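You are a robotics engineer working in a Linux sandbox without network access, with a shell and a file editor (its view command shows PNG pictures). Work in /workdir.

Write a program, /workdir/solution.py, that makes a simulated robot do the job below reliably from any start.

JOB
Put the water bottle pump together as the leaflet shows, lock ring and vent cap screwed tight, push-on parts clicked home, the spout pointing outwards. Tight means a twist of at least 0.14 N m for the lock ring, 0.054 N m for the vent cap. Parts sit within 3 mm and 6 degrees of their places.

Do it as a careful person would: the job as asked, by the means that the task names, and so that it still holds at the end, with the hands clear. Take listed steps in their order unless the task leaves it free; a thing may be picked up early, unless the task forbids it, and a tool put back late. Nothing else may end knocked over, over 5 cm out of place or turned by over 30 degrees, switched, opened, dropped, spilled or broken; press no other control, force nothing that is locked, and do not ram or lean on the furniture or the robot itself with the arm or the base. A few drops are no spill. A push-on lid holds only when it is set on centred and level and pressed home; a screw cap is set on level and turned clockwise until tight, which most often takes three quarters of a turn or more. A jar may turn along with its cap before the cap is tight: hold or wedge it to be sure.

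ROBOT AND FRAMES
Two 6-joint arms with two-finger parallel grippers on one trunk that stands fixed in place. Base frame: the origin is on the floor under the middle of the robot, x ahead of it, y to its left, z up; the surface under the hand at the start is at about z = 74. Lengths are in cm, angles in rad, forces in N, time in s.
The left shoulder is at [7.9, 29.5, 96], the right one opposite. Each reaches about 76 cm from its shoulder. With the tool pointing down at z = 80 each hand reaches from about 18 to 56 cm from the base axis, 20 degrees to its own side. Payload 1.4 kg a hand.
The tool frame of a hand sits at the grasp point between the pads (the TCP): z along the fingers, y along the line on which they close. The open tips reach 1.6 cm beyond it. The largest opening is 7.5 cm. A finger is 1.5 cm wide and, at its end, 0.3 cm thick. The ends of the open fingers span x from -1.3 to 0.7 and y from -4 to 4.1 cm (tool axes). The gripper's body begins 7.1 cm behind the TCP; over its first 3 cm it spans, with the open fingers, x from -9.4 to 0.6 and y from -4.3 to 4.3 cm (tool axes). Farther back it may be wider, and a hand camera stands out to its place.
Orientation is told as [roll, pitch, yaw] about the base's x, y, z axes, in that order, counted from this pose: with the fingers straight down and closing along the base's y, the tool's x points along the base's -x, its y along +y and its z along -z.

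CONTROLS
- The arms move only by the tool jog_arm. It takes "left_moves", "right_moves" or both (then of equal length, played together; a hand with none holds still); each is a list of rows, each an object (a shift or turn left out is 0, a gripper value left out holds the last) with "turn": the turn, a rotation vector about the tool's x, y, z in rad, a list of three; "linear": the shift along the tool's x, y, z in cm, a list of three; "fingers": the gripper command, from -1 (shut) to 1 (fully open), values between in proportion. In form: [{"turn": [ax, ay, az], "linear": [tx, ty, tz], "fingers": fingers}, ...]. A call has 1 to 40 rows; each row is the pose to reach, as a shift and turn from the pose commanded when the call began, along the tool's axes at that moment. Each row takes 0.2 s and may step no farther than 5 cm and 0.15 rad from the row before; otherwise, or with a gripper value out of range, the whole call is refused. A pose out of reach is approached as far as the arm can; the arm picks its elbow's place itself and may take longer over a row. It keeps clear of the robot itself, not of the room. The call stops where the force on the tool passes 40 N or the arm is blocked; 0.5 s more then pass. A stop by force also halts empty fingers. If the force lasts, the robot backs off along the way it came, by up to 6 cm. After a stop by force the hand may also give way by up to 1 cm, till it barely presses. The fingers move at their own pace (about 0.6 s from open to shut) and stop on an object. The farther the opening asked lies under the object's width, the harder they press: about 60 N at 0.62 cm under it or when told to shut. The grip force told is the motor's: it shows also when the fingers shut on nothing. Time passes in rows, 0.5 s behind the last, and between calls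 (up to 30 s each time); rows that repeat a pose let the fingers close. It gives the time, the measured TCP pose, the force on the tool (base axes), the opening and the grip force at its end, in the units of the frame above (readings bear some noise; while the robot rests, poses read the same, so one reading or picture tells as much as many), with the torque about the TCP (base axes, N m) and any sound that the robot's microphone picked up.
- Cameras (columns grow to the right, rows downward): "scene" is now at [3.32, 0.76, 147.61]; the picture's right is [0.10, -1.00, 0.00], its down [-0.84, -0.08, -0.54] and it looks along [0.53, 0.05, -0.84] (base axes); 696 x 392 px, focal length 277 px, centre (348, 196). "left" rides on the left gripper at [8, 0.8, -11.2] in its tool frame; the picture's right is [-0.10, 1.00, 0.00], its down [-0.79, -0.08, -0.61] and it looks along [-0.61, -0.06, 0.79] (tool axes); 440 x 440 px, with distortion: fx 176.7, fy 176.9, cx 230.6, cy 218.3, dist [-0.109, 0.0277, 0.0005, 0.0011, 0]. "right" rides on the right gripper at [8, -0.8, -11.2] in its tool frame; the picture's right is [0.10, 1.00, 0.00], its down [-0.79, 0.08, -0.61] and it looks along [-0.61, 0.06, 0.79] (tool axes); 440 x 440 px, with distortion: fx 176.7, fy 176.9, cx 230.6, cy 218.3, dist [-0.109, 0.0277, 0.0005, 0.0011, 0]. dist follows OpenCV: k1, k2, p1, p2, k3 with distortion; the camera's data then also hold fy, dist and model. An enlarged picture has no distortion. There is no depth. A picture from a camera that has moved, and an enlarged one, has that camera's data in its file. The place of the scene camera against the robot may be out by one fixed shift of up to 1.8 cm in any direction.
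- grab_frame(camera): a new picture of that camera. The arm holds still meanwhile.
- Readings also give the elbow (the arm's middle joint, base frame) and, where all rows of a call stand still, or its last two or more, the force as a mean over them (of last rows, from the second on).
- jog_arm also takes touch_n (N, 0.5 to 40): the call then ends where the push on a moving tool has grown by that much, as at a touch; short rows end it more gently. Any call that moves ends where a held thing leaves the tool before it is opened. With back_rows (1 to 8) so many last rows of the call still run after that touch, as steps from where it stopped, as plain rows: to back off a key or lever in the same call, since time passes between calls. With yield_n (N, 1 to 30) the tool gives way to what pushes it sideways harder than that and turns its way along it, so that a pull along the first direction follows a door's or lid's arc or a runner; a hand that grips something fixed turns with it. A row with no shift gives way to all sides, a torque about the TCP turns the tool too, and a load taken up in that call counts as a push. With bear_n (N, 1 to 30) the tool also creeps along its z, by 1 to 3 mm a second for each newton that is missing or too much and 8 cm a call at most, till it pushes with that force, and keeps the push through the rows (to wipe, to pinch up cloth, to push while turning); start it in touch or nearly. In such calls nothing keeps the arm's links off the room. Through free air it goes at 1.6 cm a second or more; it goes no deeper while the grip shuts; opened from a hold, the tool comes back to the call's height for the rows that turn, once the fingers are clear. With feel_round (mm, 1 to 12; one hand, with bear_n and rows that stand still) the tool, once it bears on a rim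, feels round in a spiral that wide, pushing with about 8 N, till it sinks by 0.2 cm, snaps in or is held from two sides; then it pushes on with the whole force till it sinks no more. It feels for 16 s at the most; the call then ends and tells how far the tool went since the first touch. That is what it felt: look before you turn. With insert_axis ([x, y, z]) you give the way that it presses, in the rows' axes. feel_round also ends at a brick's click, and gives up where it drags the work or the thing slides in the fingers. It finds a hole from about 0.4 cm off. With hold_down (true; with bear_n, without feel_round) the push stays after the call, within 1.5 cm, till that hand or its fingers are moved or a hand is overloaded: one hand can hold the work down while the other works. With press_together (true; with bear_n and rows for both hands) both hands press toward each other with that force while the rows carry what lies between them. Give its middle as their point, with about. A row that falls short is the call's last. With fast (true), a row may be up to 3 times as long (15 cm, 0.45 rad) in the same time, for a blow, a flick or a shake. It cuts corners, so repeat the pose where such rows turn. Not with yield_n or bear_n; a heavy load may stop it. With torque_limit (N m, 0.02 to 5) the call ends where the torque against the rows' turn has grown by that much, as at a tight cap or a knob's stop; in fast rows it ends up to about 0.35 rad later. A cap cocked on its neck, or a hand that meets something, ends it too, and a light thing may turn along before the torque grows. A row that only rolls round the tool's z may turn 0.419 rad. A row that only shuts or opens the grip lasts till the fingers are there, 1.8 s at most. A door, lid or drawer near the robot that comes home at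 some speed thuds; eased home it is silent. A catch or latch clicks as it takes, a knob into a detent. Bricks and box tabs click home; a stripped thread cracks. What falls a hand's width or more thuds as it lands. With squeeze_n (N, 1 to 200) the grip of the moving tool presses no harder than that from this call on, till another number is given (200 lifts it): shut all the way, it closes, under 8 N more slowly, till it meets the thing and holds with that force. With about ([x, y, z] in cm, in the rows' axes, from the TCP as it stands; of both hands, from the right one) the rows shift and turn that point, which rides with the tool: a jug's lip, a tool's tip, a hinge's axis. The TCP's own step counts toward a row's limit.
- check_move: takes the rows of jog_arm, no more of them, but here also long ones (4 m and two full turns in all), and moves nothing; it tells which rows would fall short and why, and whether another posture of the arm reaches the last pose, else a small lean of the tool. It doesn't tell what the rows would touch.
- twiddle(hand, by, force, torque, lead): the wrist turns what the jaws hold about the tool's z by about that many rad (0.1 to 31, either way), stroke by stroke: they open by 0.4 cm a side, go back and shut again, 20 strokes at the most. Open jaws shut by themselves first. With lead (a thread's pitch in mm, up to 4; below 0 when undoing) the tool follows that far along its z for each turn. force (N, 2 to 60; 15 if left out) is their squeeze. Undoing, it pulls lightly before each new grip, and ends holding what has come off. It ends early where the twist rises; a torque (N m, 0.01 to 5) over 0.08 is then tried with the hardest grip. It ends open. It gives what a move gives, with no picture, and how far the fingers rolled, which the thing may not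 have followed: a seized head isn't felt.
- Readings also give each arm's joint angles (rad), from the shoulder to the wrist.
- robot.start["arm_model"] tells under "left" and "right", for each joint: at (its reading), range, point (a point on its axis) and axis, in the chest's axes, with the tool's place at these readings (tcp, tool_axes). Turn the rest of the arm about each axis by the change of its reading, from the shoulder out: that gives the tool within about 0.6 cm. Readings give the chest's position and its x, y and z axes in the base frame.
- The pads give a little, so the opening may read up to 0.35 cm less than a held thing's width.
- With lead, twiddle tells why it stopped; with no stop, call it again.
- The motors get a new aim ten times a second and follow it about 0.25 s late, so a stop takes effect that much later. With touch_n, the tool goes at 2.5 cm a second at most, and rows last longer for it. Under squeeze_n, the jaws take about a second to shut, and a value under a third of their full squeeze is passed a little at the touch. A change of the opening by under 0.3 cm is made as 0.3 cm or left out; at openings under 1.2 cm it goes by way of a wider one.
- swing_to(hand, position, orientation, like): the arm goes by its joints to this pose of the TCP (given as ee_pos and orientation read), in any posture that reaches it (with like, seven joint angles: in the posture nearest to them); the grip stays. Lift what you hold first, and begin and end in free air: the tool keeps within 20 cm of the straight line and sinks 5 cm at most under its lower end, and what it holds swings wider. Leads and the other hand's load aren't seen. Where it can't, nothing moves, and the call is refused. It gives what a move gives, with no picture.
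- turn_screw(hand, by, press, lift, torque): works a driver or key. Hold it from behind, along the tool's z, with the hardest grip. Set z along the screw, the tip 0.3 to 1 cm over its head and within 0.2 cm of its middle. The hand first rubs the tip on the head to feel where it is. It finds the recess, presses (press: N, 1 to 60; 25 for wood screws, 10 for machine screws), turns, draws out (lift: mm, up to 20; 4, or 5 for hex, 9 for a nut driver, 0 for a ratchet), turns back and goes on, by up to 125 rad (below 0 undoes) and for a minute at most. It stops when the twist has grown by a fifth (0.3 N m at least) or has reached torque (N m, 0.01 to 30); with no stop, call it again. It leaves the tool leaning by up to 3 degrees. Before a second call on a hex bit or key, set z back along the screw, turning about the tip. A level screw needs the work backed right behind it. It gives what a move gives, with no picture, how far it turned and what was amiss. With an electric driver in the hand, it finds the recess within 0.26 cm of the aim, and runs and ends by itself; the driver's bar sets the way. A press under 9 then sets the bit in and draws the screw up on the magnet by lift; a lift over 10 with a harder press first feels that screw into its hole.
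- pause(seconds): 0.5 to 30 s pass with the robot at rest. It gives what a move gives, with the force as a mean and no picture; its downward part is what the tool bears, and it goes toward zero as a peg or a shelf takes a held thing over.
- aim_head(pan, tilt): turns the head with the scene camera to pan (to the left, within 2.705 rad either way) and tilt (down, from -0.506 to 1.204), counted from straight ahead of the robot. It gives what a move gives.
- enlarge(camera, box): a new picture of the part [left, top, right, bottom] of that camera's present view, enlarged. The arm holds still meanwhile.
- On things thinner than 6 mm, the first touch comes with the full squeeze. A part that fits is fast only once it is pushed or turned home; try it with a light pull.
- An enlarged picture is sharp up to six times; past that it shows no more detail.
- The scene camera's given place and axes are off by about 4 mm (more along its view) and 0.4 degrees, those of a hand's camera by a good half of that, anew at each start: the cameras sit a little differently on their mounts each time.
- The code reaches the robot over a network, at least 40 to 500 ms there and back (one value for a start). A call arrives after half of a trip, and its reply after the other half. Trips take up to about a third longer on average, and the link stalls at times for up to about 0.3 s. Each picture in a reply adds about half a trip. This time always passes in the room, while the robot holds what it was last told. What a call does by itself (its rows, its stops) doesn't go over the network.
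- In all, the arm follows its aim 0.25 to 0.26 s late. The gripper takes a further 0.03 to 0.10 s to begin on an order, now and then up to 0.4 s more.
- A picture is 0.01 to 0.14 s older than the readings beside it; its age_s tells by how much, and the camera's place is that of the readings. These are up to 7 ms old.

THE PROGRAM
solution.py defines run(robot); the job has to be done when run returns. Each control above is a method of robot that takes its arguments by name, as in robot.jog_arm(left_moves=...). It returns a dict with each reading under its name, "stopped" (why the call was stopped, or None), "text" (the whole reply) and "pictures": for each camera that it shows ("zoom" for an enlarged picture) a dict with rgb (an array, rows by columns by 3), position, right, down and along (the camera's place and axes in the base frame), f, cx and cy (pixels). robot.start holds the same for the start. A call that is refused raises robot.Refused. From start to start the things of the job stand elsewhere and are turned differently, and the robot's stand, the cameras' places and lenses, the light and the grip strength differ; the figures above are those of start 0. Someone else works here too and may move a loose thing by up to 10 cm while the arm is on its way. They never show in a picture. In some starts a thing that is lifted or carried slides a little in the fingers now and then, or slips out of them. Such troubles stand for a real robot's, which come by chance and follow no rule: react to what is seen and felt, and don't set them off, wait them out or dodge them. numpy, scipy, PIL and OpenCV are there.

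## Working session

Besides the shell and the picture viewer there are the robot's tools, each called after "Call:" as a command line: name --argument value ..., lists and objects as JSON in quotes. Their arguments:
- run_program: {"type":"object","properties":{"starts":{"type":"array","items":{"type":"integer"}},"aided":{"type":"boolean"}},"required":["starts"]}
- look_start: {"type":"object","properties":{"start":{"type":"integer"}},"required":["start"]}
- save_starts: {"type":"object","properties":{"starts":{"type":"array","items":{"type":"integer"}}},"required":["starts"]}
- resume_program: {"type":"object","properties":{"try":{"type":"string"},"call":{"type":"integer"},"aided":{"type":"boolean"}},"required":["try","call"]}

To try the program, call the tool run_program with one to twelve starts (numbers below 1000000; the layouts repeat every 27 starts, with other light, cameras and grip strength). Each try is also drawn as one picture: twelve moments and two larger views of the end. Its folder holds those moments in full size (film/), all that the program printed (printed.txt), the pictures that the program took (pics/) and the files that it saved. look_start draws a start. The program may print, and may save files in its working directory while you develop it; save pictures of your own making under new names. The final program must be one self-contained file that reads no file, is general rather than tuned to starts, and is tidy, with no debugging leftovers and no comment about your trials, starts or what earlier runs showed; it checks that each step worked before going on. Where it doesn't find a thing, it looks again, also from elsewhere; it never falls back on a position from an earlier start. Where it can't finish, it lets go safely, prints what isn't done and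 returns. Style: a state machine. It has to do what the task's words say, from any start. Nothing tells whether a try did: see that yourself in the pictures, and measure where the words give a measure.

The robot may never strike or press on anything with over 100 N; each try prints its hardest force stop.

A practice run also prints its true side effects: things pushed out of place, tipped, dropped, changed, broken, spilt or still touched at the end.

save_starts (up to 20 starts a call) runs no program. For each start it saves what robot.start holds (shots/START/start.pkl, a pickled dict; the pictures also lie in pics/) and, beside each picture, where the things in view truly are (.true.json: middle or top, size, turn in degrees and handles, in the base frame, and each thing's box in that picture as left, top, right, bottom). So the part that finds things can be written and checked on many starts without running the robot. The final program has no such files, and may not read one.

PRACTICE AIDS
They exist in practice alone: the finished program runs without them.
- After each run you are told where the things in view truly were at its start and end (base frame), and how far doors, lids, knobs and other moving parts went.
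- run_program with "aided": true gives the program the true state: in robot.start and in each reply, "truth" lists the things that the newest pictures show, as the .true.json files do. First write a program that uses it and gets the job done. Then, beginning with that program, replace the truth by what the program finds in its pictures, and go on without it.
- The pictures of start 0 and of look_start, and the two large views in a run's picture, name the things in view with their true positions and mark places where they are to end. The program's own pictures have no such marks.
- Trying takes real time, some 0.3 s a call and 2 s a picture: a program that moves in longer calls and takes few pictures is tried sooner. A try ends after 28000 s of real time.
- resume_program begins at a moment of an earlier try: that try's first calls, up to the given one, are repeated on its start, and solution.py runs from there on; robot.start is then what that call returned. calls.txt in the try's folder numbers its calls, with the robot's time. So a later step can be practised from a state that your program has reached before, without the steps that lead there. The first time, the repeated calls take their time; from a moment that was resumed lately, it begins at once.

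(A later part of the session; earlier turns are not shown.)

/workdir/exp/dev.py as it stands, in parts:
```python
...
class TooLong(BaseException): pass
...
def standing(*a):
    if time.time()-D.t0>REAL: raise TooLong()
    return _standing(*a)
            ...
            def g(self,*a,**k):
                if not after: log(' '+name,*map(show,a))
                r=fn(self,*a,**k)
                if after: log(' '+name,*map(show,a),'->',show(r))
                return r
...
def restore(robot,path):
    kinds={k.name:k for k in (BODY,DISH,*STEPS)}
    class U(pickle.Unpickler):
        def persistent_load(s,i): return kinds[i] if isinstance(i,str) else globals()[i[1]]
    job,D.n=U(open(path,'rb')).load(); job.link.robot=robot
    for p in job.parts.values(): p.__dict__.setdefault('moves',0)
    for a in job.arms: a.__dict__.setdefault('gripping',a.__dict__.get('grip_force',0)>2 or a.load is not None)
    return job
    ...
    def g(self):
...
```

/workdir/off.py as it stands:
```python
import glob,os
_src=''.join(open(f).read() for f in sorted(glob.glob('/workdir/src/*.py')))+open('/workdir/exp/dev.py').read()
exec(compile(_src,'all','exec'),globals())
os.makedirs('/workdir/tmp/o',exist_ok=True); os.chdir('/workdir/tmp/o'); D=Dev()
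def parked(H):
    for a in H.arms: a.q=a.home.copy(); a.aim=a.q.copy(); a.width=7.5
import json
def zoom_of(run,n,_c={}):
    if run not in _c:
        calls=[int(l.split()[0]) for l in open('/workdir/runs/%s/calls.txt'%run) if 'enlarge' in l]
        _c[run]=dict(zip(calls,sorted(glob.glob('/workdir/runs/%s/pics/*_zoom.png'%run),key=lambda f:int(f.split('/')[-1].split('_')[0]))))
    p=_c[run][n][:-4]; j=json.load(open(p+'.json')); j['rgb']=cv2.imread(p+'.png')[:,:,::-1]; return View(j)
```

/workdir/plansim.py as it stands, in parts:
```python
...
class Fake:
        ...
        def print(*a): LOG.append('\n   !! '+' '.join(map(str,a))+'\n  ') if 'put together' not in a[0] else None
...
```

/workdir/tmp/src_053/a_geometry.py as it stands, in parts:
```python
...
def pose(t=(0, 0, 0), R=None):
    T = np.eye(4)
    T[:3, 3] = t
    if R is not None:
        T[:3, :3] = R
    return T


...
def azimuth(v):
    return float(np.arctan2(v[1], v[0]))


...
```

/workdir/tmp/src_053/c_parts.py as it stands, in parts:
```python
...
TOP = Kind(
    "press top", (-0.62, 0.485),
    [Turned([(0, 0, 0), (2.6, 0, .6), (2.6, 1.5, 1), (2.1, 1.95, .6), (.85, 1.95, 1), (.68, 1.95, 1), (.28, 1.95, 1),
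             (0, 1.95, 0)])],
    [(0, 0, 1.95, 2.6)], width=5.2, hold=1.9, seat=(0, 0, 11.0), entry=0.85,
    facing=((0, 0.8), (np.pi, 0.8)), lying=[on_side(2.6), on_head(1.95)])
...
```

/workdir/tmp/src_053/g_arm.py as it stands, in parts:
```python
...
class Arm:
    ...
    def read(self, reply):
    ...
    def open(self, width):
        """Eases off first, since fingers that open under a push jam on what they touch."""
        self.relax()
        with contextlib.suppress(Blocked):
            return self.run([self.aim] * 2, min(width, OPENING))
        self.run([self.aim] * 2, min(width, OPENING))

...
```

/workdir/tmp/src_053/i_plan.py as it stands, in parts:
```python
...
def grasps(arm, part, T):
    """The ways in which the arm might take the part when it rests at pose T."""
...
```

```bash
cd /workdir && cat src/j_hands.py && cat src/i_plan.py
```

```text
# ---------------------------------------------------------------- taking and putting

class Lost(Setback):
    """A part isn't where it was believed to be."""

    def __init__(self, part):
        super().__init__(f"the {part.kind.name} is not where it was")
        self.part = part


class Hands:
    """The two arms' everyday skills."""

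    def __init__(self, robot):
        self.link, self.belief = Link(robot), Belief()
        self.arms = [Arm(self.link, side, self.belief) for side in ("left", "right")]
        clearest_first = (SEAL, DISH, BALL, CAGE, RING, CAP, TOP, SPOUT, BELLOWS, BODY, PIPE)
        self.parts = {kind: Part(kind, self.belief) for kind in clearest_first}
        self.body, self.dish = self.parts[BODY], self.parts[DISH]
        self.ball_in_dish()
        self.sight = Sight(self.link, self.belief, list(self.parts.values()))
        self.chance, self.whim = np.random.default_rng(0), 0.0      # after setbacks, other grasps get their turn

    def ball_in_dish(self):
        self.parts[BALL].attach(pose(DISH_FLOOR * EZ), self.dish, variance([0.03] * 3, [0.01] * 3))
        self.dish.fitted = [self.parts[BALL]]

    def partner(self, arm):
        return self.arms[arm is self.arms[0]]

    def room(self, arm, leave_out=(), alone=False):
        partner = self.partner(arm)
        return Room(self.sight, arm, leave_out, partner.beads(partner.home if alone else None))

    def travel(self, arm, goal, width=None):
        """Goes to these joint angles by a clear way."""
        if goal is None:
            raise Setback(f"out of the {arm.side} arm's reach")
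        arm.find_aim()
        carried = None if arm.load is None else apply(arm.load.local, arm.load.skin())
        arm.follow(self.room(arm).route(goal, max(arm.width, width or 0), carried), width)
        self.check_load(arm)

    def park(self, arm):
        if abs(arm.q - arm.home).max() > 0.1:
            self.travel(arm, arm.home)

    def check_load(self, arm):
        part = arm.load
        if part is not None and arm.width < 0.6 * arm.held_width:
            arm.lose_load()
            raise Lost(part)

    def viewpoint(self, arm, point, turn, lean, distance):
        """Joints from which the hand's camera sees the point just ahead of the fingers; None if there are none."""
        R = tool_axes(azimuth(point - arm.chain.points[0]) + turn, lean)
        lens = arm.mount[:3, 3]
        q = arm.joints_for(pose(point - R @ (lens + distance * unit(np.array([3.5, 0, 1.5]) - lens)), R), 0.1)
        return q if q is not None and self.room(arm).clearance(q) > 3.5 else None

    def calibrate(self, arm):
        """Learns the arm's errors by looking at the parts from a few sides."""
        self.park(self.partner(arm))
        loose = [p for p in self.parts.values() if p.loose]
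        lens_known, seen = False, 0
        for spot, turn, lean in (((40, 12), 0, 0.15), ((44, 0), 1.2, 0.1), ((40, 28), -1.2, 0.1), ((58, 8), 0, 0.6),
                                 ((34, 0), -0.7, 0.0), ((48, 20), 0.5, 0.4)):
            spot = np.array([spot[0], arm.sign * spot[1], TABLE])
            for part in sorted(loose, key=lambda p: norm(p.middle - spot) - 2 * p.kind.across):
                q = self.viewpoint(arm, part.middle, turn, lean, 25.0)
                if q is not None:
                    self.travel(arm, q, OPENING)
                    if not lens_known:
                        arm.wood = self.sight.table.wood(self.sight.zoom(arm))
                        lens_known = self.sight.calibrate_lens(arm)
                    view = self.sight.zoom(arm, part.middle, 10.0)
                    for near in sorted(loose, key=lambda p: norm(p.middle - part.middle))[:4]:
                        if view.inside(view.project(near.middle), 25):
                            seen += self.sight.measure(view, near, least=0.6)
                    break
            if seen >= 9:
                break
        return lens_known and seen >= 3

    def choose_grasp(self, part, cost):
        """The grasp with the most room and the least cost, and its plan; cost(grasp) gives (cost, plan) or None."""
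        options = []
        for arm in self.arms:
            room = self.room(arm, [part, part.parent or part], alone=True)
            for grasp in grasps(arm, part, part.pose):
                clear = standing(room, grasp, part.pose @ grasp.tool)
                if clear is not None:
                    q = arm.joints_for(part.pose @ grasp.tool)
                    awkward = 2 * grasp.slant + 15 * max(grasp.slant - 0.8, 0) + 0.25 * abs(q[5])
                    options.append((awkward - clear + self.whim * self.chance.random(), grasp))
        best = (np.inf, None, None)
        for own, grasp in sorted(options, key=lambda option: option[0]):
            if own < best[0]:
                more = cost(grasp)
                if more is not None and own + more[0] < best[0]:
                    best = (own + more[0], grasp, more[1])
        return best[1:]

    def reach(self, part, grasp):
        """Looks, goes down round the part, looks again and lands the open fingers."""
        arm, sign = grasp.arm, self.dish if part.parent is self.dish else part
        planned = part.pose
        self.travel(arm, arm.joints_for(grasp.above(planned @ grasp.tool), 0.03), grasp.opening)
        if not self.sight.look(arm, sign, reach=1.5, least=0.38 if isinstance(part.parent, Arm) else 0.5):
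            raise Lost(sign)
        if norm(gap(part.pose, planned) * (1, 1, 1, 5, 5, 5)) > 2.5:
            raise Setback(f"the {part.kind.name} has moved")
        T = part.pose @ grasp.tool
        arm.slide_to(lifted(T, 1.4))
        arm.hover(T, apply(T, TIP * EZ), within=0.25, tilt=0.03)
        if not self.sight.look(arm, sign, least=0.4):
            raise Lost(sign)
        T = part.pose @ grasp.tool
        arm.hover(T, apply(T, TIP * EZ), within=0.12, tilt=0.02)
        arm.descend(T, apply(T, TIP * EZ))

    def take(self, part, grasp):
        """Shuts the fingers on the part."""
        arm = grasp.arm
        self.reach(part, grasp)
        arm.shut(part.kind.squeeze)
        local = inv(arm.pose) @ part.pose
        if not grasp.width - 0.6 < arm.width < grasp.width + 0.35:
            if isinstance(part.parent, Part):
                part.forget()
            raise Lost(part)
        if part.kind is CAGE and grasp.slant < 0.25 and (local @ grasp.tool)[2, 3] < -0.6:
            raise Setback("the fingers would reach into the pump's neck")
        standing_up = abs(part.pose[2, 2]) > 0.8
        if standing_up and part.kind.round:
            local[1, 3] = local[1, 2] * (local[2, 3] - 0.5) / local[2, 2]
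        part.attach(local, arm, variance(0.1, 0.12, 0.12, 0.02, 0.03, 0.03))
        arm.load, arm.grasp, arm.held_width = part, grasp, arm.width
        if not standing_up or part.kind is SPOUT:
            part.loosen(self.sight.freedom(part))

    def lift(self, arm, height):
        arm.slide_to(drawn_up(arm.pose, height))
        self.check_load(arm)

    def withdraw(self, arm):
        """Eases off, opens a hand that carries nothing, and takes it up over the things round it."""
        if arm.strain.any():
            arm.relax()
        if arm.load is None and arm.gripping:
            arm.open(arm.width + 1.2)
        T, columns = arm.pose, self.room(arm).columns
        lowest = apply(T, [TIP * EZ, *(apply(arm.load.local, arm.load.skin()) if arm.load else [])])[:, 2].min()
        near = np.linalg.norm(columns[:, :2] - T[:2, 3], axis=1) < columns[:, 2] + 5
        lost = [TABLE + part.skin()[:, 2].max() for part in self.parts.values() if not part.known]
        height = max([TABLE + 2.5, *columns[near, 3], *lost]) + 1.5 - lowest
        while height > 0.5 and arm.line(drawn_up(T, height)) is None:
            height -= 1
        if height > 0.5:
            self.lift(arm, height)

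    def pick(self, part, grasp):
        self.park(self.partner(grasp.arm))
        self.take(part, grasp)
        self.withdraw(grasp.arm)

    def release(self, arm, by):
        arm.open(arm.width + by)
        arm.load = None

    def put_down(self, arm, place):
        """Sets what the hand holds on the table with this pose."""
        part, grasp = arm.load, arm.grasp
        self.travel(arm, arm.joints_for(grasp.above(place @ grasp.tool), 0.03))
        self.sight.look(arm, part)
        T = lifted(place, -0.05) @ inv(part.local)
        if arm.joints_for(T) is None or arm.line(lifted(T, 1.4)) is None:       # the table will swing it back
            T = place @ grasp.tool
        with contextlib.suppress(Blocked):      # it has come to stand on something
            arm.slide_to(lifted(T, 1.4))
            arm.hover(T, place[:3, 3], within=0.3, tilt=0.025, turn=0.05)
            arm.descend(T, place[:3, 3])
        self.check_load(arm)
        self.release(arm, part.kind.play)
        part.rest(set_down(part.kind, part.pose))
        part.moves += 1
        if part.kind is BALL and self.dish.known and norm((part.middle - self.dish.middle)[:2]) < 2:
            self.ball_in_dish()
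        self.lift(arm, grasp.rise)

    def view(self, arms, point, distance):
        """Takes one of these arms to where its camera sees the point, and returns it; None if none gets there."""
        for lean in (0.1, 0.4, 0.7):
            for arm in sorted(arms, key=lambda arm: norm(arm.chain.points[0] - point)):
                for turn in self.whim * self.chance.uniform(-0.4, 0.4) + np.array([0, 0.6, -0.6]):
                    q = self.viewpoint(arm, point, turn, lean, distance)
                    if q is not None:
                        self.travel(arm, q, OPENING)
                        return arm
        return None

    def seek(self, part):
        """Searches for a part with the hands' cameras: on the pump, in the dish and all over the table."""
        homes = [(self.dish, pose(DISH_FLOOR * EZ))] * (part.kind is BALL) + [(self.body, part.kind.seat)]
        for parent, at in homes if part.kind in STEPS else []:
            arm = self.view(self.arms, parent.middle, 25.0) if parent.known else None
            if arm is not None:
                self.sight.look(arm, parent)
                part.attach(at, parent, variance(0.5, 0.5, 0.3 + part.kind.entry / 2, 0.12, 0.12, 0.2))
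                seen = self.sight.look(arm, part, least=0.42 if part.kind is SEAL else 0.55)
                self.park(arm)
                if seen:
                    if parent is self.dish:
                        self.ball_in_dish()
                    return True
                part.forget()
        for arm in self.arms:
            for x, y in ((38, 8), (38, 32), (60, 32), (60, 8)):
                if not part.known and self.view([arm], np.array([x, arm.sign * y, TABLE]), 34.0):
                    self.sight.search(part, self.sight.zoom(arm), [])
            self.park(arm)
        return part.known


# ---------------------------------------------------------------- planning

class Room:
    """What one arm has to keep clear of, as things stand."""

    def __init__(self, sight, arm, leave_out, other):
        self.arm, self.table = arm, sight.table
        about = [p for p in sight.parts if p.loose and p not in leave_out and p.parent not in leave_out]
        self.columns = np.vstack([self.table.strangers, *(part.columns() for part in about)])
        self.other = other

    def distance(self, beads):
        """The least distance from these spheres to the things on the table."""
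        beads = beads[beads[:, 2] - beads[:, 3] < TABLE + Table.TALL + 3]
        if not len(beads):
            return 9.0
        wall = np.maximum(self.table.from_walls(beads), beads[:, 2] - TABLE - Table.TALL) - beads[:, 3]
        aside = cdist(beads[:, :2], self.columns[:, :2]) - self.columns[:, 2]
        over = beads[:, 2:3] - self.columns[:, 3]
        d = np.hypot(np.maximum(aside, 0), np.maximum(over, 0)) + np.minimum(np.maximum(aside, over), 0)
        return min(wall.min() + 0.5, (d - beads[:, 3:]).min(initial=9.0))

    def clearance(self, q, width=None, carried=None, low=False):
        """The arm's least distance from anything. With low, the fingers may come down to the table."""
        beads = self.arm.beads(q, width)
        if carried is not None:
            beads = np.vstack([np.c_[apply(self.arm.pose_at(q), carried), np.full(len(carried), 0.1)], beads])
        height = (beads[:, 2] - beads[:, 3] - TABLE)[-BULKY_BEADS if low else 0:].min()
        near = self.other[self.other[:, 3] > 1] if abs(self.other[0, 1] - beads[0, 1]) > 25 else self.other
        own, others = (b[:, 3] + (0.7 + self.arm.link.berth) * (b[:, 3] > 1.7) for b in (beads, near))
        partner = (cdist(beads[:, :3], near[:, :3]) - own[:, None] - others).min()
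        folded = np.c_[beads[:, 0], abs(beads[:, 1]), beads[:, 2]]
        trunk, plate = ((np.linalg.norm(np.maximum(folded - corner, 0), axis=1) - beads[:, 3]).min()
                        for corner in ((11, 16, np.inf), PLATE_CORNER))
        return min(self.distance(beads), height, partner, trunk, plate)

    def along(self, path, to_beat, **how):
        """The least clearance on the way through these joint angles, as far as it stays over to_beat."""
        least = np.inf
        for a, b in zip(path, path[1:]):
            count = 1 + int((abs(b - a) * (50, 50, 40, 25, 18, 12)).max() / 2)
            for i in range(count):
                least = min(least, self.clearance(a + (b - a) * (i + 1) / count, **how))
                if least <= to_beat:
                    return least
        return least

    def route(self, goal, width, carried):
        """Joint angles that lead to the goal well clear of everything."""
        arm, how = self.arm, dict(width=width, carried=carried)
        enough = min(2.5, self.clearance(arm.q, **how) - 0.2, self.clearance(goal, **how) - 0.2)

        def raised(q, by):
            return np.clip(q + by * np.array([0, -1, 0.1, 0.6, 0, 0]), arm.chain.low + 0.06, arm.chain.high - 0.06)

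        def drawn_in(q, by):
            return q + by * (np.r_[q[0], arm.home[1:]] - q)

        vias = [[]] + [[raised(arm.q, by), raised(goal, by)] for by in (0.1, 0.2, 0.35)]
        vias += [[raised(arm.q, a), drawn_in(raised(arm.q, a), b), drawn_in(raised(goal, a), b), raised(goal, a)]
                 for a in (0.03, 0.15, 0.3) for b in (0.5, 1.0)]
        vias += [[drawn_in(raised(arm.q + share * (goal - arm.q), a), b) for share in shares]
                 for shares in ((0.3, 0.7), (0.15, 0.85), (0.3,), (0.5,), (0.7,), (0.15, 0.5), (0.5, 0.85))
                 for a, b in ((0, 0.5), (0.2, 0), (0.15, 0.5), (0, 0.9), (0.4, 0.3))]
        best = (-np.inf, None)
        for via in vias:
            best = max(best, (self.along([arm.q, *via, goal], best[0], **how), [*via, goal]), key=lambda b: b[0])
            if best[0] >= enough:
                break
        if best[0] < min(0.5, enough - 0.5):
            raise Setback(f"no clear way for the {arm.side} arm")
        return best[1]


class Grasp:
    """A way to take a part that rests at some pose: the arm, the tool's pose in the part's frame, and the widths."""

    def __init__(self, arm, rest, T, width, top, slant=0.0, play=1.8):
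        self.arm, self.rest, self.tool, self.width, self.slant = arm, rest, inv(rest) @ T, width, slant
        self.opening = min(width + play, OPENING)
        self.rise = max(top + 2.2 - apply(T, TIP * EZ)[2], 3.5)

    @property
    def bend(self):
        return self.arm.chain.bend(self.arm.joints_for(self.rest @ self.tool))

    def above(self, T):
        """Where the hand waits before it goes down to T."""
        return drawn_up(T, self.rise)


def drawn_up(T, height):
    """A tool pose moved up, and back along the fingers if they lean."""
    return pose(T[:3, 3] + height * (EZ - 0.6 * T[:3, 2] * (1, 1, 0)), T[:3, :3])


def tip_at(place, R):
    """The tool pose with these axes whose fingertips' lowest point is at place."""
    return pose(place - R @ (0.1 - 0.6 * np.clip(R[2, 0] / 0.55, -1, 1), 0, TIP), R)


def from_above(kind, yaw=np.pi, slant=0.0):
    """The tool's pose in the frame of an upright part that it holds."""
    return tip_at((kind.hold - TIP) * EZ, tool_axes(yaw, slant or kind.lean))


def grasps(arm, part, T):
    """The ways in which the arm might take the part when it rests at pose T."""
    kind, top = part.kind, apply(T, part.skin())[:, 2].max()
    ahead = azimuth(T[:3, 3] - arm.chain.points[0])
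    if abs(T[2, 2]) > 0.9:
        taken, raised = (RING, RING.seat[2, 3]) if part.bears(RING) else (kind, 0.0)
        foot = pose(np.r_[T[:2, 3], apply(T, kind.skin)[:, 2].min() + raised])
        for lean in (0, 0.2, 0.4, 0.6, 0.78, 0.9, 0.97, -0.4):
            turns = np.arange(-1.8, 1.9, 0.3) if lean < 0.3 else np.arange(-0.9, 1, 0.3)
            for yaw in [azimuth(-T[:3, 0])] if kind is SPOUT else ahead + turns:
                if not part.bears(PIPE) or kind.allows(yaw - azimuth(T[:3, 0])):
                    yield Grasp(arm, T, foot @ from_above(taken, yaw, lean), taken.width, top, abs(lean), taken.play)
        return
    axis = unit(T[:3, 0 if kind is SPOUT else 2] * (1, 1, 0))
    for sense in (1, -1):
        spot, width = {SPOUT: (TUBE + (3.55 - 0.35 * sense) * EX, 1.0), PIPE: ((0, 0, 0.75), 1.91)}.get(
            kind, ((0, 0, min(kind.height / 2, 2.3)), kind.width))
        centre = apply(T, spot)
        for lean in (0, 0.2, -0.2, 0.45, -0.45, 0.75):
            for roll in (0, 0.25, -0.25, 0.5, -0.5):
                R = rot(axis * roll) @ tool_axes(azimuth(sense * axis), lean)
                depth = min(0.7, (centre[2] - TABLE - 0.17 - abs(R[2, 1]) * (width / 2 + 1.1)) / np.cos(roll))
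                if depth > 0.05:
                    place = centre - depth * rot(axis * roll) @ EZ
                    yield Grasp(arm, T, tip_at(place, R), width, top, np.hypot(lean, 2 * roll))


def standing(room, grasp, T, spare=0.0):
    """How well the arm can go down to tool pose T and up again: the clearance, or None if it can't."""
    down, up = room.arm.joints_for(T, 0.1 + spare), room.arm.joints_for(grasp.above(T), 0.08 + spare)
    if down is None or up is None:
        return None
    clear = min(room.clearance(q, grasp.opening, low=True) for q in (down, (down + up) / 2, up))
    if clear < 0.5 + 3 * min(spare, 0):
        return None
    return min(clear, 2.5, 8 * room.arm.chain.room(down), 6 * room.arm.chain.bend(down) - 1.1)


def sweep(room, centre, lean, middle, leeway, width):
    """The tool yaws, from the largest down, over which the hand can turn round an upright part at centre."""
    def free(yaw):
        q = room.arm.joints_for(tip_at(centre, tool_axes(yaw, lean)), 0.15)
        return q is not None and room.clearance(q, width) > 1.0

    yaws = middle + np.linspace(leeway, -leeway, 1 + int(np.ceil(leeway / 0.05)))
    labels, count = ndimage.label([free(yaw) for yaw in yaws])
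    return max((yaws[labels == i + 1] for i in range(count)), key=len, default=[])
```

```bash
cd /workdir && cat src/c_parts.py && tail -30 runs/053_start128/log.txt | cut -c1-220; cat runs/053_start128/printed.txt | tail; ls runs/053_start128/cp | sort -n | tail -20
```

```text
# ---------------------------------------------------------------- the parts of the pump
# A part's frame has its origin in the middle of its foot and z up as it sits in the pump.
# The body's x runs along its outlet arm, the spout's x along its tube.

OUTLET, VENT = 5.03, -4.83
DISH_FLOOR = 0.4
NECK, PUMP_TOP = 5.79, 12.0     # the heights of the body's rim and of the bellows' stem
BELLOWS_TOP = 6.0               # the height of the bellows' shoulder
LIP, LIP_RADIUS = 1.55, 1.91    # the height and the inner radius of the lock ring's lip
TUBE = 2.02 * EZ        # where the spout's tube meets its axis
TIPPED = rot(EY * np.pi / 2)


class Kind:
    """What is known of a part beforehand.

    colour: log(red / green) and log(blue / green), less those of the table top.
    bulk: upright cylinders (x, foot, top, radius) that enclose it.
    width, hold, squeeze: the grip's width, the height of the TCP over its foot, and the grip's force.
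    play: how much wider the fingers open to go round it.
    seat: its place in the body's frame. entry: the height over that at which it first engages.
    facing: the hand's yaws in the body's frame that keep clear of the pump, each with its leeway.
    brace: the end of the pump (1 outlet, -1 vent) that the other hand holds meanwhile; lean keeps clear of that hand.
    thread: how far it sinks while it is screwed on.
    lying: its other resting poses.
    """

    def __init__(self, name, colour, shape, bulk, width, hold, squeeze=30, play=1.8, seat=(0, 0, 0), entry=0.0,
                 facing=((0, np.pi),), brace=0, lean=0.0, thread=0.0, lying=(), round_=True):
        self.name, self.colour, self.shape, self.bulk = name, np.array(colour), shape, np.array(bulk, float)
        self.width, self.hold, self.squeeze, self.seat, self.entry = width, hold, squeeze, pose(seat), entry
        self.facing, self.brace, self.lean, self.thread = facing, brace, lean, thread
        self.play, self.lying, self.round = play, list(lying), round_
        rim = np.array([heading(a) for a in np.arange(12) * np.pi / 6])
        self.skin = np.vstack([r * rim + (x, 0, z) for x, z0, z1, r in bulk
                               for z in np.linspace(z0, z1, 2 + int((z1 - z0) / 1.5))])
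        self.middle = (self.skin.min(0) + self.skin.max(0)) / 2
        self.radius = np.linalg.norm(self.skin - self.middle, axis=1).max()
        self.height, self.across = self.skin[:, 2].max(), np.ptp(self.skin[:, 1])

    def allows(self, yaw):
        return any(abs(wrap(yaw - middle)) <= leeway for middle, leeway in self.facing)


def on_side(height, slope=0.0):
    return pose(height * EZ, rot(EY * slope) @ TIPPED)


def on_head(height):
    return pose(height * EZ, DOWN)


BODY = Kind(
    "pump body", (-0.165, 0.115),
    [Turned([(0, 0, 0), (3.42, 0, .5), (3.22, 2.57, 1), (2.47, 3.39, .6), (2.47, 5.68, .5), (2.4, 5.79, .5),
             (2.16, 5.79, .3), (2.09, 5.67, .7), (2.09, 3.96, .7), (.84, 3.96, .7), (.84, 5.39, 1), (.69, 5.39, .6),
             (.44, 5.08, 1), (.44, 3, 0), (0, 3, 0)]),
     Turned([(.46, 3.37, .4), (.46, 4.59, .5), (.32, 4.8, .5), (0, 4.8, 0)], pose(OUTLET * EX)),
     Turned([(.36, 3.16, .2), (.36, 4.2, .2), (.28, 4.32, .4), (0, 4.32, 0)], pose(VENT * EX), outline=0.3),
     *rounded_bar(2, 5.9, .88, 1.39, 3.37, .3), *rounded_bar(-2, -5.59, .77, 1.78, 3.16, .3)],
    [(0, 0, 2.9, 3.4), (0, 2.9, 5.8, 2.47), (3.9, 1.4, 3.4, .9), (OUTLET, 1.4, 3.4, 1), (OUTLET, 3.4, 4.8, .46),
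     (-3.8, 1.8, 3.2, .8), (VENT, 1.8, 3.2, .9), (VENT, 3.2, 4.4, .4)],
    width=4.9, hold=5.6, facing=((0, 0.3), (np.pi, 0.3)), round_=False)
SEAL = Kind(
    "seal ring", (0.55, -0.05),
    [Turned([(1.2, 0, 0), (1.9, 0, .2), (2, .1, .5), (2, .7, .8), (1.9, .8, .4), (1.2, .8, .4), (1.1, .7, .8),
             (1.1, .1, .6), (1.2, 0, 0)])],
    [(0, 0, .8, 2)], width=4.0, hold=1.85, squeeze=3, seat=(0, 0, 4.0), entry=1.6)
BALL = Kind(
    "valve ball", (-0.55, -0.08), [Ball((0, 0, .8), .8)],
    [(0, 0, 1.6, .8)], width=1.6, hold=2.05, squeeze=12, play=1.2, seat=(0, 0, 5.01))
DISH = Kind(
    "dish", (-0.17, 0.11),
    [Turned([(0, 0, 0), (1.9, 0, 0), (2.7, .92, .7), (2.6, 1.05, .7), (0, DISH_FLOOR, 0)], outline=0)],
    [(0, 0, 1.05, 2.7)], width=5.4, hold=2.0)
CAGE = Kind(
    "valve cage", (-0.02, -0.57),
    [Turned([(.9, 0, 0), (1.29, 0, .6), (1.29, .8, .4), (1.2, .81, 0), (1.2, 2.19, 0), (1.29, 2.2, .4),
             (1.29, 2.5, .3), (1.2, 2.6, .8), (0, 2.6, 0)])],
    [(0, 0, 2.6, 1.3)], width=2.58, hold=3.1, seat=(0, 0, 4.85), entry=0.6, lying=[on_side(1.29), on_head(2.6)])
BELLOWS = Kind(
    "bellows", (-0.28, 0.225),
    [Turned([(0, 0, 0), (2.01, 0, .5), (2.01, .96, 1), (1.3, .97, 0),
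             *[corner for i in range(6) for corner in ((1.3, 1.13 + .81 * i, 0), (1.86, 1.535 + .81 * i, .6))],
             (1.59, 5.99, .5), (.9, 6.2, .6), (.9, 7, .8), (.72, 7.2, .6), (0, 7.2, 0)])],
    [(0, 0, 1, 2.02), (0, 1, 6, 1.86), (0, 6, 7.2, .9)],
    width=3.7, hold=3.7, squeeze=12, seat=(0, 0, 4.8), entry=2.3, lying=[on_side(2.03, 0.035)])
RING = Kind(
    "lock ring", (0.11, 0.52),
    [Turned([(2.5, 0, 0), (2.9, 0, .5), (2.9, 1.78, 0), (2.835, 1.88, 1), (1.91, 1.88, 1), (1.91, 1.55, .5),
             (2.5, 1.54, 0), (2.5, 0, 0)], outline=0.6)],
    [(0, 0, 1.9, 2.9)], width=5.8, hold=2.15, squeeze=60, seat=(0, 0, 4.36), entry=4.3,
    brace=1, thread=0.9, lying=[on_side(2.9), on_head(1.88)])
CAP = Kind(
    "vent cap", (0.23, -0.37),
    [Turned([(0, 0, 0), (1.1, 0, .5), (1.1, 1.5, 0), (1.05, 1.6, 1), (0, 1.6, 0)], outline=0.6)],
    [(0, 0, 1.6, 1.1)], width=2.2, hold=2.05, seat=(VENT, 0, 3.2), entry=1.0,
    facing=((np.pi, 0.55),), brace=1, lean=-0.2, thread=0.4, lying=[on_side(1.1), on_head(1.6)])
PIPE = Kind(
    "riser pipe", (-0.17, 0.12),
    [Turned([(0, 1.4, 0), (.49, 1.39, 0), (.49, .1, .4), (.6, 0, .5), (.955, 0, 1), (.955, 1.6, .6), (.705, 1.8, .8),
             (.705, 4.8, .8), (.465, 4.81, .3), (.465, 5.8, .4), (.31, 6, .6), (0, 6, 0)])],
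    [(0, 0, 1.7, .96), (0, 1.7, 4.8, .71), (0, 4.8, 6, .47)],
    width=1.41, hold=4.9, seat=(OUTLET, 0, 3.38), entry=1.25, facing=((0, 0.7),), brace=-1,
    lying=[on_side(1.08, 0.078)])
SPOUT = Kind(
    "spout", (-0.45, 0.42),
    [Turned([(0, 1.4, 0), (.48, 1.39, 0), (.48, .15, .3), (.62, 0, .5), (.955, 0, 1), (.955, 2.62, .6),
             (.71, 2.82, .5), (0, 2.82, 0)]),
     Turned([(.5, 0, 0), (.5, 6.05, 0)], pose(TUBE, TIPPED)),
     Turned([(0, 0, 0), (.52, 0, 1), (.61, 2.38, .3), (.44, 2.64, .5), (0, 2.64, 0)], pose(6.05 * EX))],
    [(0, 0, 2.82, .96), (1.7, 1.5, 2.5, .5), (3, 1.5, 2.5, .5), (4.4, 1.5, 2.5, .5), (6.05, 0, 2.64, .6)],
    width=1.91, hold=2.3, seat=(OUTLET, 0, 8.18), entry=1.05, brace=-1, lean=0.14, round_=False,
    lying=[pose(0.955 * EZ, rot(EY * 0.057) @ rot(EX * s * np.pi / 2)) for s in (1, -1)])
TOP = Kind(
    "press top", (-0.62, 0.485),
    [Turned([(0, 0, 0), (2.6, 0, .6), (2.6, 1.5, 1), (2.1, 1.95, .6), (.85, 1.95, 1), (.68, 1.95, 1), (.28, 1.95, 1),
             (0, 1.95, 0)])],
    [(0, 0, 1.95, 2.6)], width=5.2, hold=1.9, seat=(0, 0, 11.0), entry=0.85,
    facing=((0, 0.8), (np.pi, 0.8)), lying=[on_side(2.6), on_head(1.95)])
STEPS = [SEAL, BALL, CAGE, BELLOWS, RING, CAP, PIPE, SPOUT, TOP]


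# ---------------------------------------------------------------- the hand, in its tool frame

OPENING = 7.5
TIP = 1.6
FINGER = np.array([(1.45, -0.55, 0.3), (0.4, -1.5, 0.48), (-1.25, -2.8, 0.76), (-3, -5.2, 1.4), (-4.4, -7.5, 1.95),
                   (-5.4, -9.4, 2.35), (-6.5, -9.4, 2.35)])     # z, far edge in x, thickness
FINGER_EDGE = 0.7                                               # the edge on the camera's side
FINGERTIPS = [Wire([(-2.74, s * 3.8, -1.23), (-.52, s * 3.75, 1.37), (.64, s * 3.75, 1.37), (.64, s * 4.01, 1.37),
                    (.64, s * 4.49, -1.25), (.64, s * 5.17, -3.2)]) for s in (-1, 1)]
FINGER_HULLS = {s: [Hull([(x, s * y, z + 0.05) for z, far, thick in rows for x in (far - 0.07, FINGER_EDGE + 0.03)
                          for y in (-0.05, thick + 0.07)]) for rows in (FINGER[:3], FINGER[2:])] for s in (-1, 1)}
PALM = [Hull([(x, y, z) for x in (-9.4, 0.7) for y in (-4.2, 4.2) for z in (-8.5, -6.1)])]
FINGER_BEADS = np.array([(x, t / 2, min(z + 0.15, TIP - t / 2), t / 2) for z, far, t in FINGER[:-1]
                         for x in np.linspace(far + t / 2, FINGER_EDGE - t / 2, 2 + int(-far / 1.3))])
HAND_BEADS = np.array([*[(x, y, -7.4, 1.3) for x in (-8.2, -5.7, -3.2, -0.6) for y in (-3, 0, 3)],
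                       (-4.4, 0, -10.5, 3.2), (-4.4, 0, -13.5, 3.2), (-8.2, 0, -9.5, 1.5), (-4.4, 0, -16.6, 4.2),
                       (1, 0, -11, 0.7), (3, 0, -11, 0.7), (5, 0, -11, 0.7)])
PLATE_CORNER = np.array([17.3, 44, 86.2])       # of the plate that carries the arms, in the base frame
PLATE = [Hull([PLATE_CORNER * (x, y, 1) - z * EZ for x in (-1, 1) for y in (-1, 1) for z in (0, 3)])]
BULKY_BEADS = len(HAND_BEADS) + 10      # those of the hand, its camera and the arm's links
  File "solution.py", line 2189, in bring
    self.drag(part)
    ~~~~~~~~~^^^^^^
  File "solution.py", line 2761, in g
    r=fn(self,*a,**k)
  File "solution.py", line 1989, in drag
    raise Setback(f"no way to bring the {part.kind.name}")
<run_path>.Setback: no way to bring the press top

During handling of the above exception, another exception occurred:

Traceback (most recent call last):
  File "solution.py", line 2843, in dev_run
    try: fn(robot)
         ~~^^^^^^^
  File "solution.py", line 2847, in main
    def main(robot): _run(robot)
                     ~~~~^^^^^^^
  File "solution.py", line 2704, in run
    job.work(job.wake)
    ~~~~~~~~^^^^^^^^^^
  File "solution.py", line 2552, in work
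    state = state() if self.visits <= PATIENCE else self.give_up()
            ~~~~~^^
  File "solution.py", line 2832, in g
    if D.troubles.count(D.troubles[-1])>TROUBLES: raise TooLong()
                                                  ^^^^^^^^^^^^^^^
<run_path>.TooLong

[892 1586] real 1453 s
fetch: no way to bring the press top
fetch: no way to bring the press top
EXC py", line 2552, in work
    state = state() if self.visits <= PATIENCE else self.give_up()
            ~~~~~^^
  File "solution.py", line 2832, in g
    if D.troubles.count(D.troubles[-1])>TROUBLES: raise TooLong()
                                                  ^^^^^^^^^^^^^^^
<run_path>.TooLong

878_survey.pkl
880_fetch.pkl
880_recover.pkl
880_survey.pkl
882_fetch.pkl
882_recover.pkl
882_survey.pkl
884_fetch.pkl
884_recover.pkl
884_survey.pkl
886_fetch.pkl
886_recover.pkl
886_survey.pkl
888_fetch.pkl
888_recover.pkl
888_survey.pkl
890_fetch.pkl
890_recover.pkl
890_survey.pkl
892_fetch.pkl
```

```bash
cd /workdir && cat > tmp/t128.py <<'EOF'
exec(open('/workdir/off.py').read())
np.set_printoptions(precision=2,suppress=True,linewidth=200)
J=restore(None,'/workdir/runs/053_start128/cp/876_fetch.pkl')
for k,p in J.parts.items():
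    print(k.name,p.known, p.middle if p.known else None, np.degrees(azimuth(p.pose[:3,0])) if p.known else None)
top=J.parts[TOP]
print('strangers',J.sight.table.strangers)
for arm in J.arms:
    room=J.room(arm,[top],alone=True)
    res=[(standing(room,g,top.pose@g.tool),g.slant) for g in grasps(arm,top,top.pose)]
    print(arm.side,[r for r in res if r[0] is not None][:10],len(res))
    room=J.room(arm,[top,J.body],alone=True)
    res=[(standing(room,g,top.pose@g.tool),g.slant) for g in grasps(arm,top,top.pose)]
    print(arm.side,'without pump',len([r for r in res if r[0] is not None]),len(res))
EOF
python tmp/t128.py; grep -n "put_down\|take\|->" runs/053_start128/log.txt | cut -c1-160 | head -50
```

```text
seal ring True [45.67 18.39 78.4 ] 55.406239692992195
dish True [41.55 30.94 74.52] 0.4814376586043272
valve ball True [45.67 18.39 79.81] 55.406239692992195
valve cage True [45.66 18.4  80.15] 55.406239692992195
lock ring True [45.67 18.39 79.31] 55.406239692992195
vent cap True [42.93 14.41 78.01] 55.406239692992195
press top True [54.75 25.58 74.98] -0.43854199750271117
spout True [50.17 24.83 83.62] 54.974705148245945
bellows True [45.68 18.36 82.42] 55.40000377052037
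pump body True [45.76 18.5  76.9 ] 55.406239692992195
riser pipe True [48.52 22.54 80.37] 55.406239692992195
strangers [[ 77.02  -9.22   2.98  77.88]
 [ 82.73   0.2    3.36  78.36]
 [ 93.5  -14.97   6.35  82.  ]
 [ 92.29 -29.81   3.46  78.49]
 [ 93.81   1.61   2.85  77.7 ]
 [ 97.06  16.25   5.46  81.1 ]]
left [] 74
left without pump 51 74
right [] 74
right without pump 0 74
3:[6 8]  search seal ring   -> True
5:[7 8]  search dish    -> True
7:[7 8]  search valve cage    -> True
9:[8 8]  search lock ring     -> True
11:[8 8]  search vent cap     -> True
13:[9 8]  search press top   -> True
15:[10 8]  search spout   -> True
17:[11 8]  search bellows   -> True
19:[12 8]  search pump body   -> True
21:[12 8]  search riser pipe   -> True
22:[15 14]  calibrate_lens left -> True
34:[24 27]  calibrate left -> True
35:[25 30]  calibrate right -> False
49:[32 30]  station seal ring -> left
50:[32 30]  take seal ring left 0.00
76:[73 89]  inspect left seal ring -> True
91:[80 91]  station valve ball -> left
92:[80 91]  take valve ball left 0.00
118:[117 136]  inspect left valve ball -> True
133:[124 138]  station valve cage -> left
134:[124 138]  take valve cage left 0.00
168:[177 206]  inspect left valve cage -> True
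183:[184 208]  take pump body left 0.00
189:[192 223]  put_down left 
193:[200 239]  station bellows -> 
204:[207 243]  station bellows -> left
205:[207 243]  take bellows left 0.00
235:[252 304]  inspect left bellows -> True
248:[259 308]  station lock ring -> left
249:[259 308]  take lock ring left 0.00
279:[307 373]  inspect left lock ring -> True
333:[451 748]  station vent cap -> left
334:[451 748]  take vent cap left 0.00
369:[506 832]  inspect left vent cap -> True
414:[615 1161]  take pump body left 0.00
420:[625 1179]  put_down left 
424:[637 1201]  station riser pipe -> 
432:[642 1204]  station riser pipe -> left
434:[642 1204]  take riser pipe left 0.45
440:[653 1226]  put_down left 
451:[668 1247]  station riser pipe -> left
452:[668 1247]  take riser pipe right 0.67
462:[682 1270]  take riser pipe left 0.00
500:[745 1368]  inspect left riser pipe -> True
510:[754 1381]  station spout -> left
513:[754 1381]  take spout left 0.75
515:[756 1386] TROUBLE Lost('the spout is not where it was') reach < take < pick < move < <genexpr> < bring < fetch
523:[760 1390]  search spout    -> True
524:[760 1390]  calibrate right -> False
531:[763 1390]  station spout -> left
```

```bash
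cd /workdir && cat src/f_belief.py
```

```text
# ---------------------------------------------------------------- what is believed about the scene

def lever(origin, point):
    """How a shift and a turn about origin appear at point."""
    x, y, z = point - origin
    A = np.eye(6)
    A[:3, 3:] = [[0, z, -y], [-z, 0, x], [y, -x, 0]]
    return A


def twice(R):
    A = np.zeros((6, 6))
    A[:3, :3] = A[3:, 3:] = R
    return A


def variance(*sigmas):
    return np.diag(np.square(np.hstack(sigmas)))


class Belief:
    """A Kalman filter over the errors of the arms, the scene camera and the parts' poses.

    Each owner of errors has correct(step), and terms(point), which tells how they move that point."""

    def __init__(self):
        self.slots, self.cov = {}, np.zeros((0, 0))

    def start(self, owner, cov):
        if owner not in self.slots:
            self.slots[owner] = np.arange(len(cov)) + len(self.cov)
            self.cov = np.pad(self.cov, (0, len(cov)))
        self.fade(owner, np.zeros(len(cov)), cov)

    def fade(self, owner, keep, noise):
        slot = self.slots[owner]
        self.cov[slot] *= keep[:, None]
        self.cov[:, slot] *= keep
        self.cov[np.ix_(slot, slot)] += noise

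    def rows(self, thing, against, point):
        """How all errors show in the pose of one thing against another."""
        H = np.zeros((6, len(self.cov)))
        for sign, source in ((1, thing), (-1, against)):
            for owner, block in source.terms(point):
                H[:, self.slots[owner]] += sign * block
        return H

    def update(self, H, info, pull):
        """Takes in a measurement, given by its information matrix and that times its residual."""
        PH = self.cov @ H.T
        gain = PH @ np.linalg.inv(np.eye(6) + info @ H @ PH)
        step = gain @ pull
        self.cov -= gain @ info @ PH.T
        self.cov = (self.cov + self.cov.T) / 2
        for owner, slot in self.slots.items():
            owner.correct(step[slot])


class Part:
    """A part and its pose: on the table, or in the frame of the hand or the body that carries it."""

    def __init__(self, kind, belief):
        self.kind, self.belief = kind, belief
        self.local, self.parent, self.fitted, self.moves = None, None, [], 0

    @property
    def pose(self):
        return self.local if self.parent is None else self.parent.pose @ self.local

    @property
    def known(self):
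        return self.local is not None and getattr(self.parent, "known", True)

    @property
    def loose(self):
        """Whether it stands about, on the table or on the pump, neither carried nor counted as fitted."""
        on_part = isinstance(self.parent, Part) and self.parent.loose and self not in self.parent.fitted
        return self.local is not None and (self.parent is None or on_part)

    @property
    def middle(self):
        return apply(self.pose, self.kind.middle)

    @property
    def upright(self):
        return self.pose[2, 2] > 0.97

    def put(self, T, parent, cov):
        self.attach(T if parent is None else inv(parent.pose) @ T, parent, cov)

    def attach(self, local, parent, cov):
        self.forget()
        self.parent, self.local = parent, local
        self.belief.start(self, cov)

    def forget(self):
        if isinstance(self.parent, Part) and self in self.parent.fitted:
            self.parent.fitted.remove(self)
        self.parent = self.local = None

    def rest(self, T, within=0.3):
        """Stands or lies on the table at about T."""
        exact = 0.003 if abs(T[2, 2]) > 0.97 else 0.02
        self.put(T, None, variance(within, within, 3 * exact + 0.02, exact, exact, min(within / 5, 0.3)))

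    def loosen(self, cov):
        self.belief.fade(self, np.ones(6), cov)

    def correct(self, step):
        if self.local is not None:
            if self.kind is BALL:       # only its middle matters
                step = np.r_[step[:3] + cross(step[3:], self.local[:3, :3] @ BALL.middle), 0, 0, 0]
            self.local = nudged(self.local, step)

    def terms(self, point):
        block = lever(self.pose[:3, 3], point)
        if self.parent is None:
            return [(self, block)]
        return [(self, block @ twice(self.parent.pose[:3, :3])), *self.parent.terms(point)]

    def members(self):
        """Its kind and the kinds of the parts fitted to it, with their poses in its frame."""
        return [(self.kind, np.eye(4))] + [(part.kind, part.local) for part in self.fitted]

    def bears(self, kind):
        return any(part.kind is kind for part in self.fitted)

    def shapes(self):
        return [(kind.shape, at) for kind, at in self.members()]

    def skin(self):
        return np.vstack([apply(at, kind.skin) for kind, at in self.members()])

    def columns(self):
        """Upright columns (x, y, radius, top) that cover it."""
        T = self.pose
        if not self.upright:
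            p = apply(T, self.skin())
            return np.c_[p[:, :2], np.full(len(p), 0.2), p[:, 2]]
        tops = np.vstack([np.c_[apply(T @ at, np.c_[k.bulk[:, 0], 0 * k.bulk[:, 0], k.bulk[:, 2]]), k.bulk[:, 3]]
                          for k, at in self.members()])
        return tops[:, [0, 1, 3, 2]]
```

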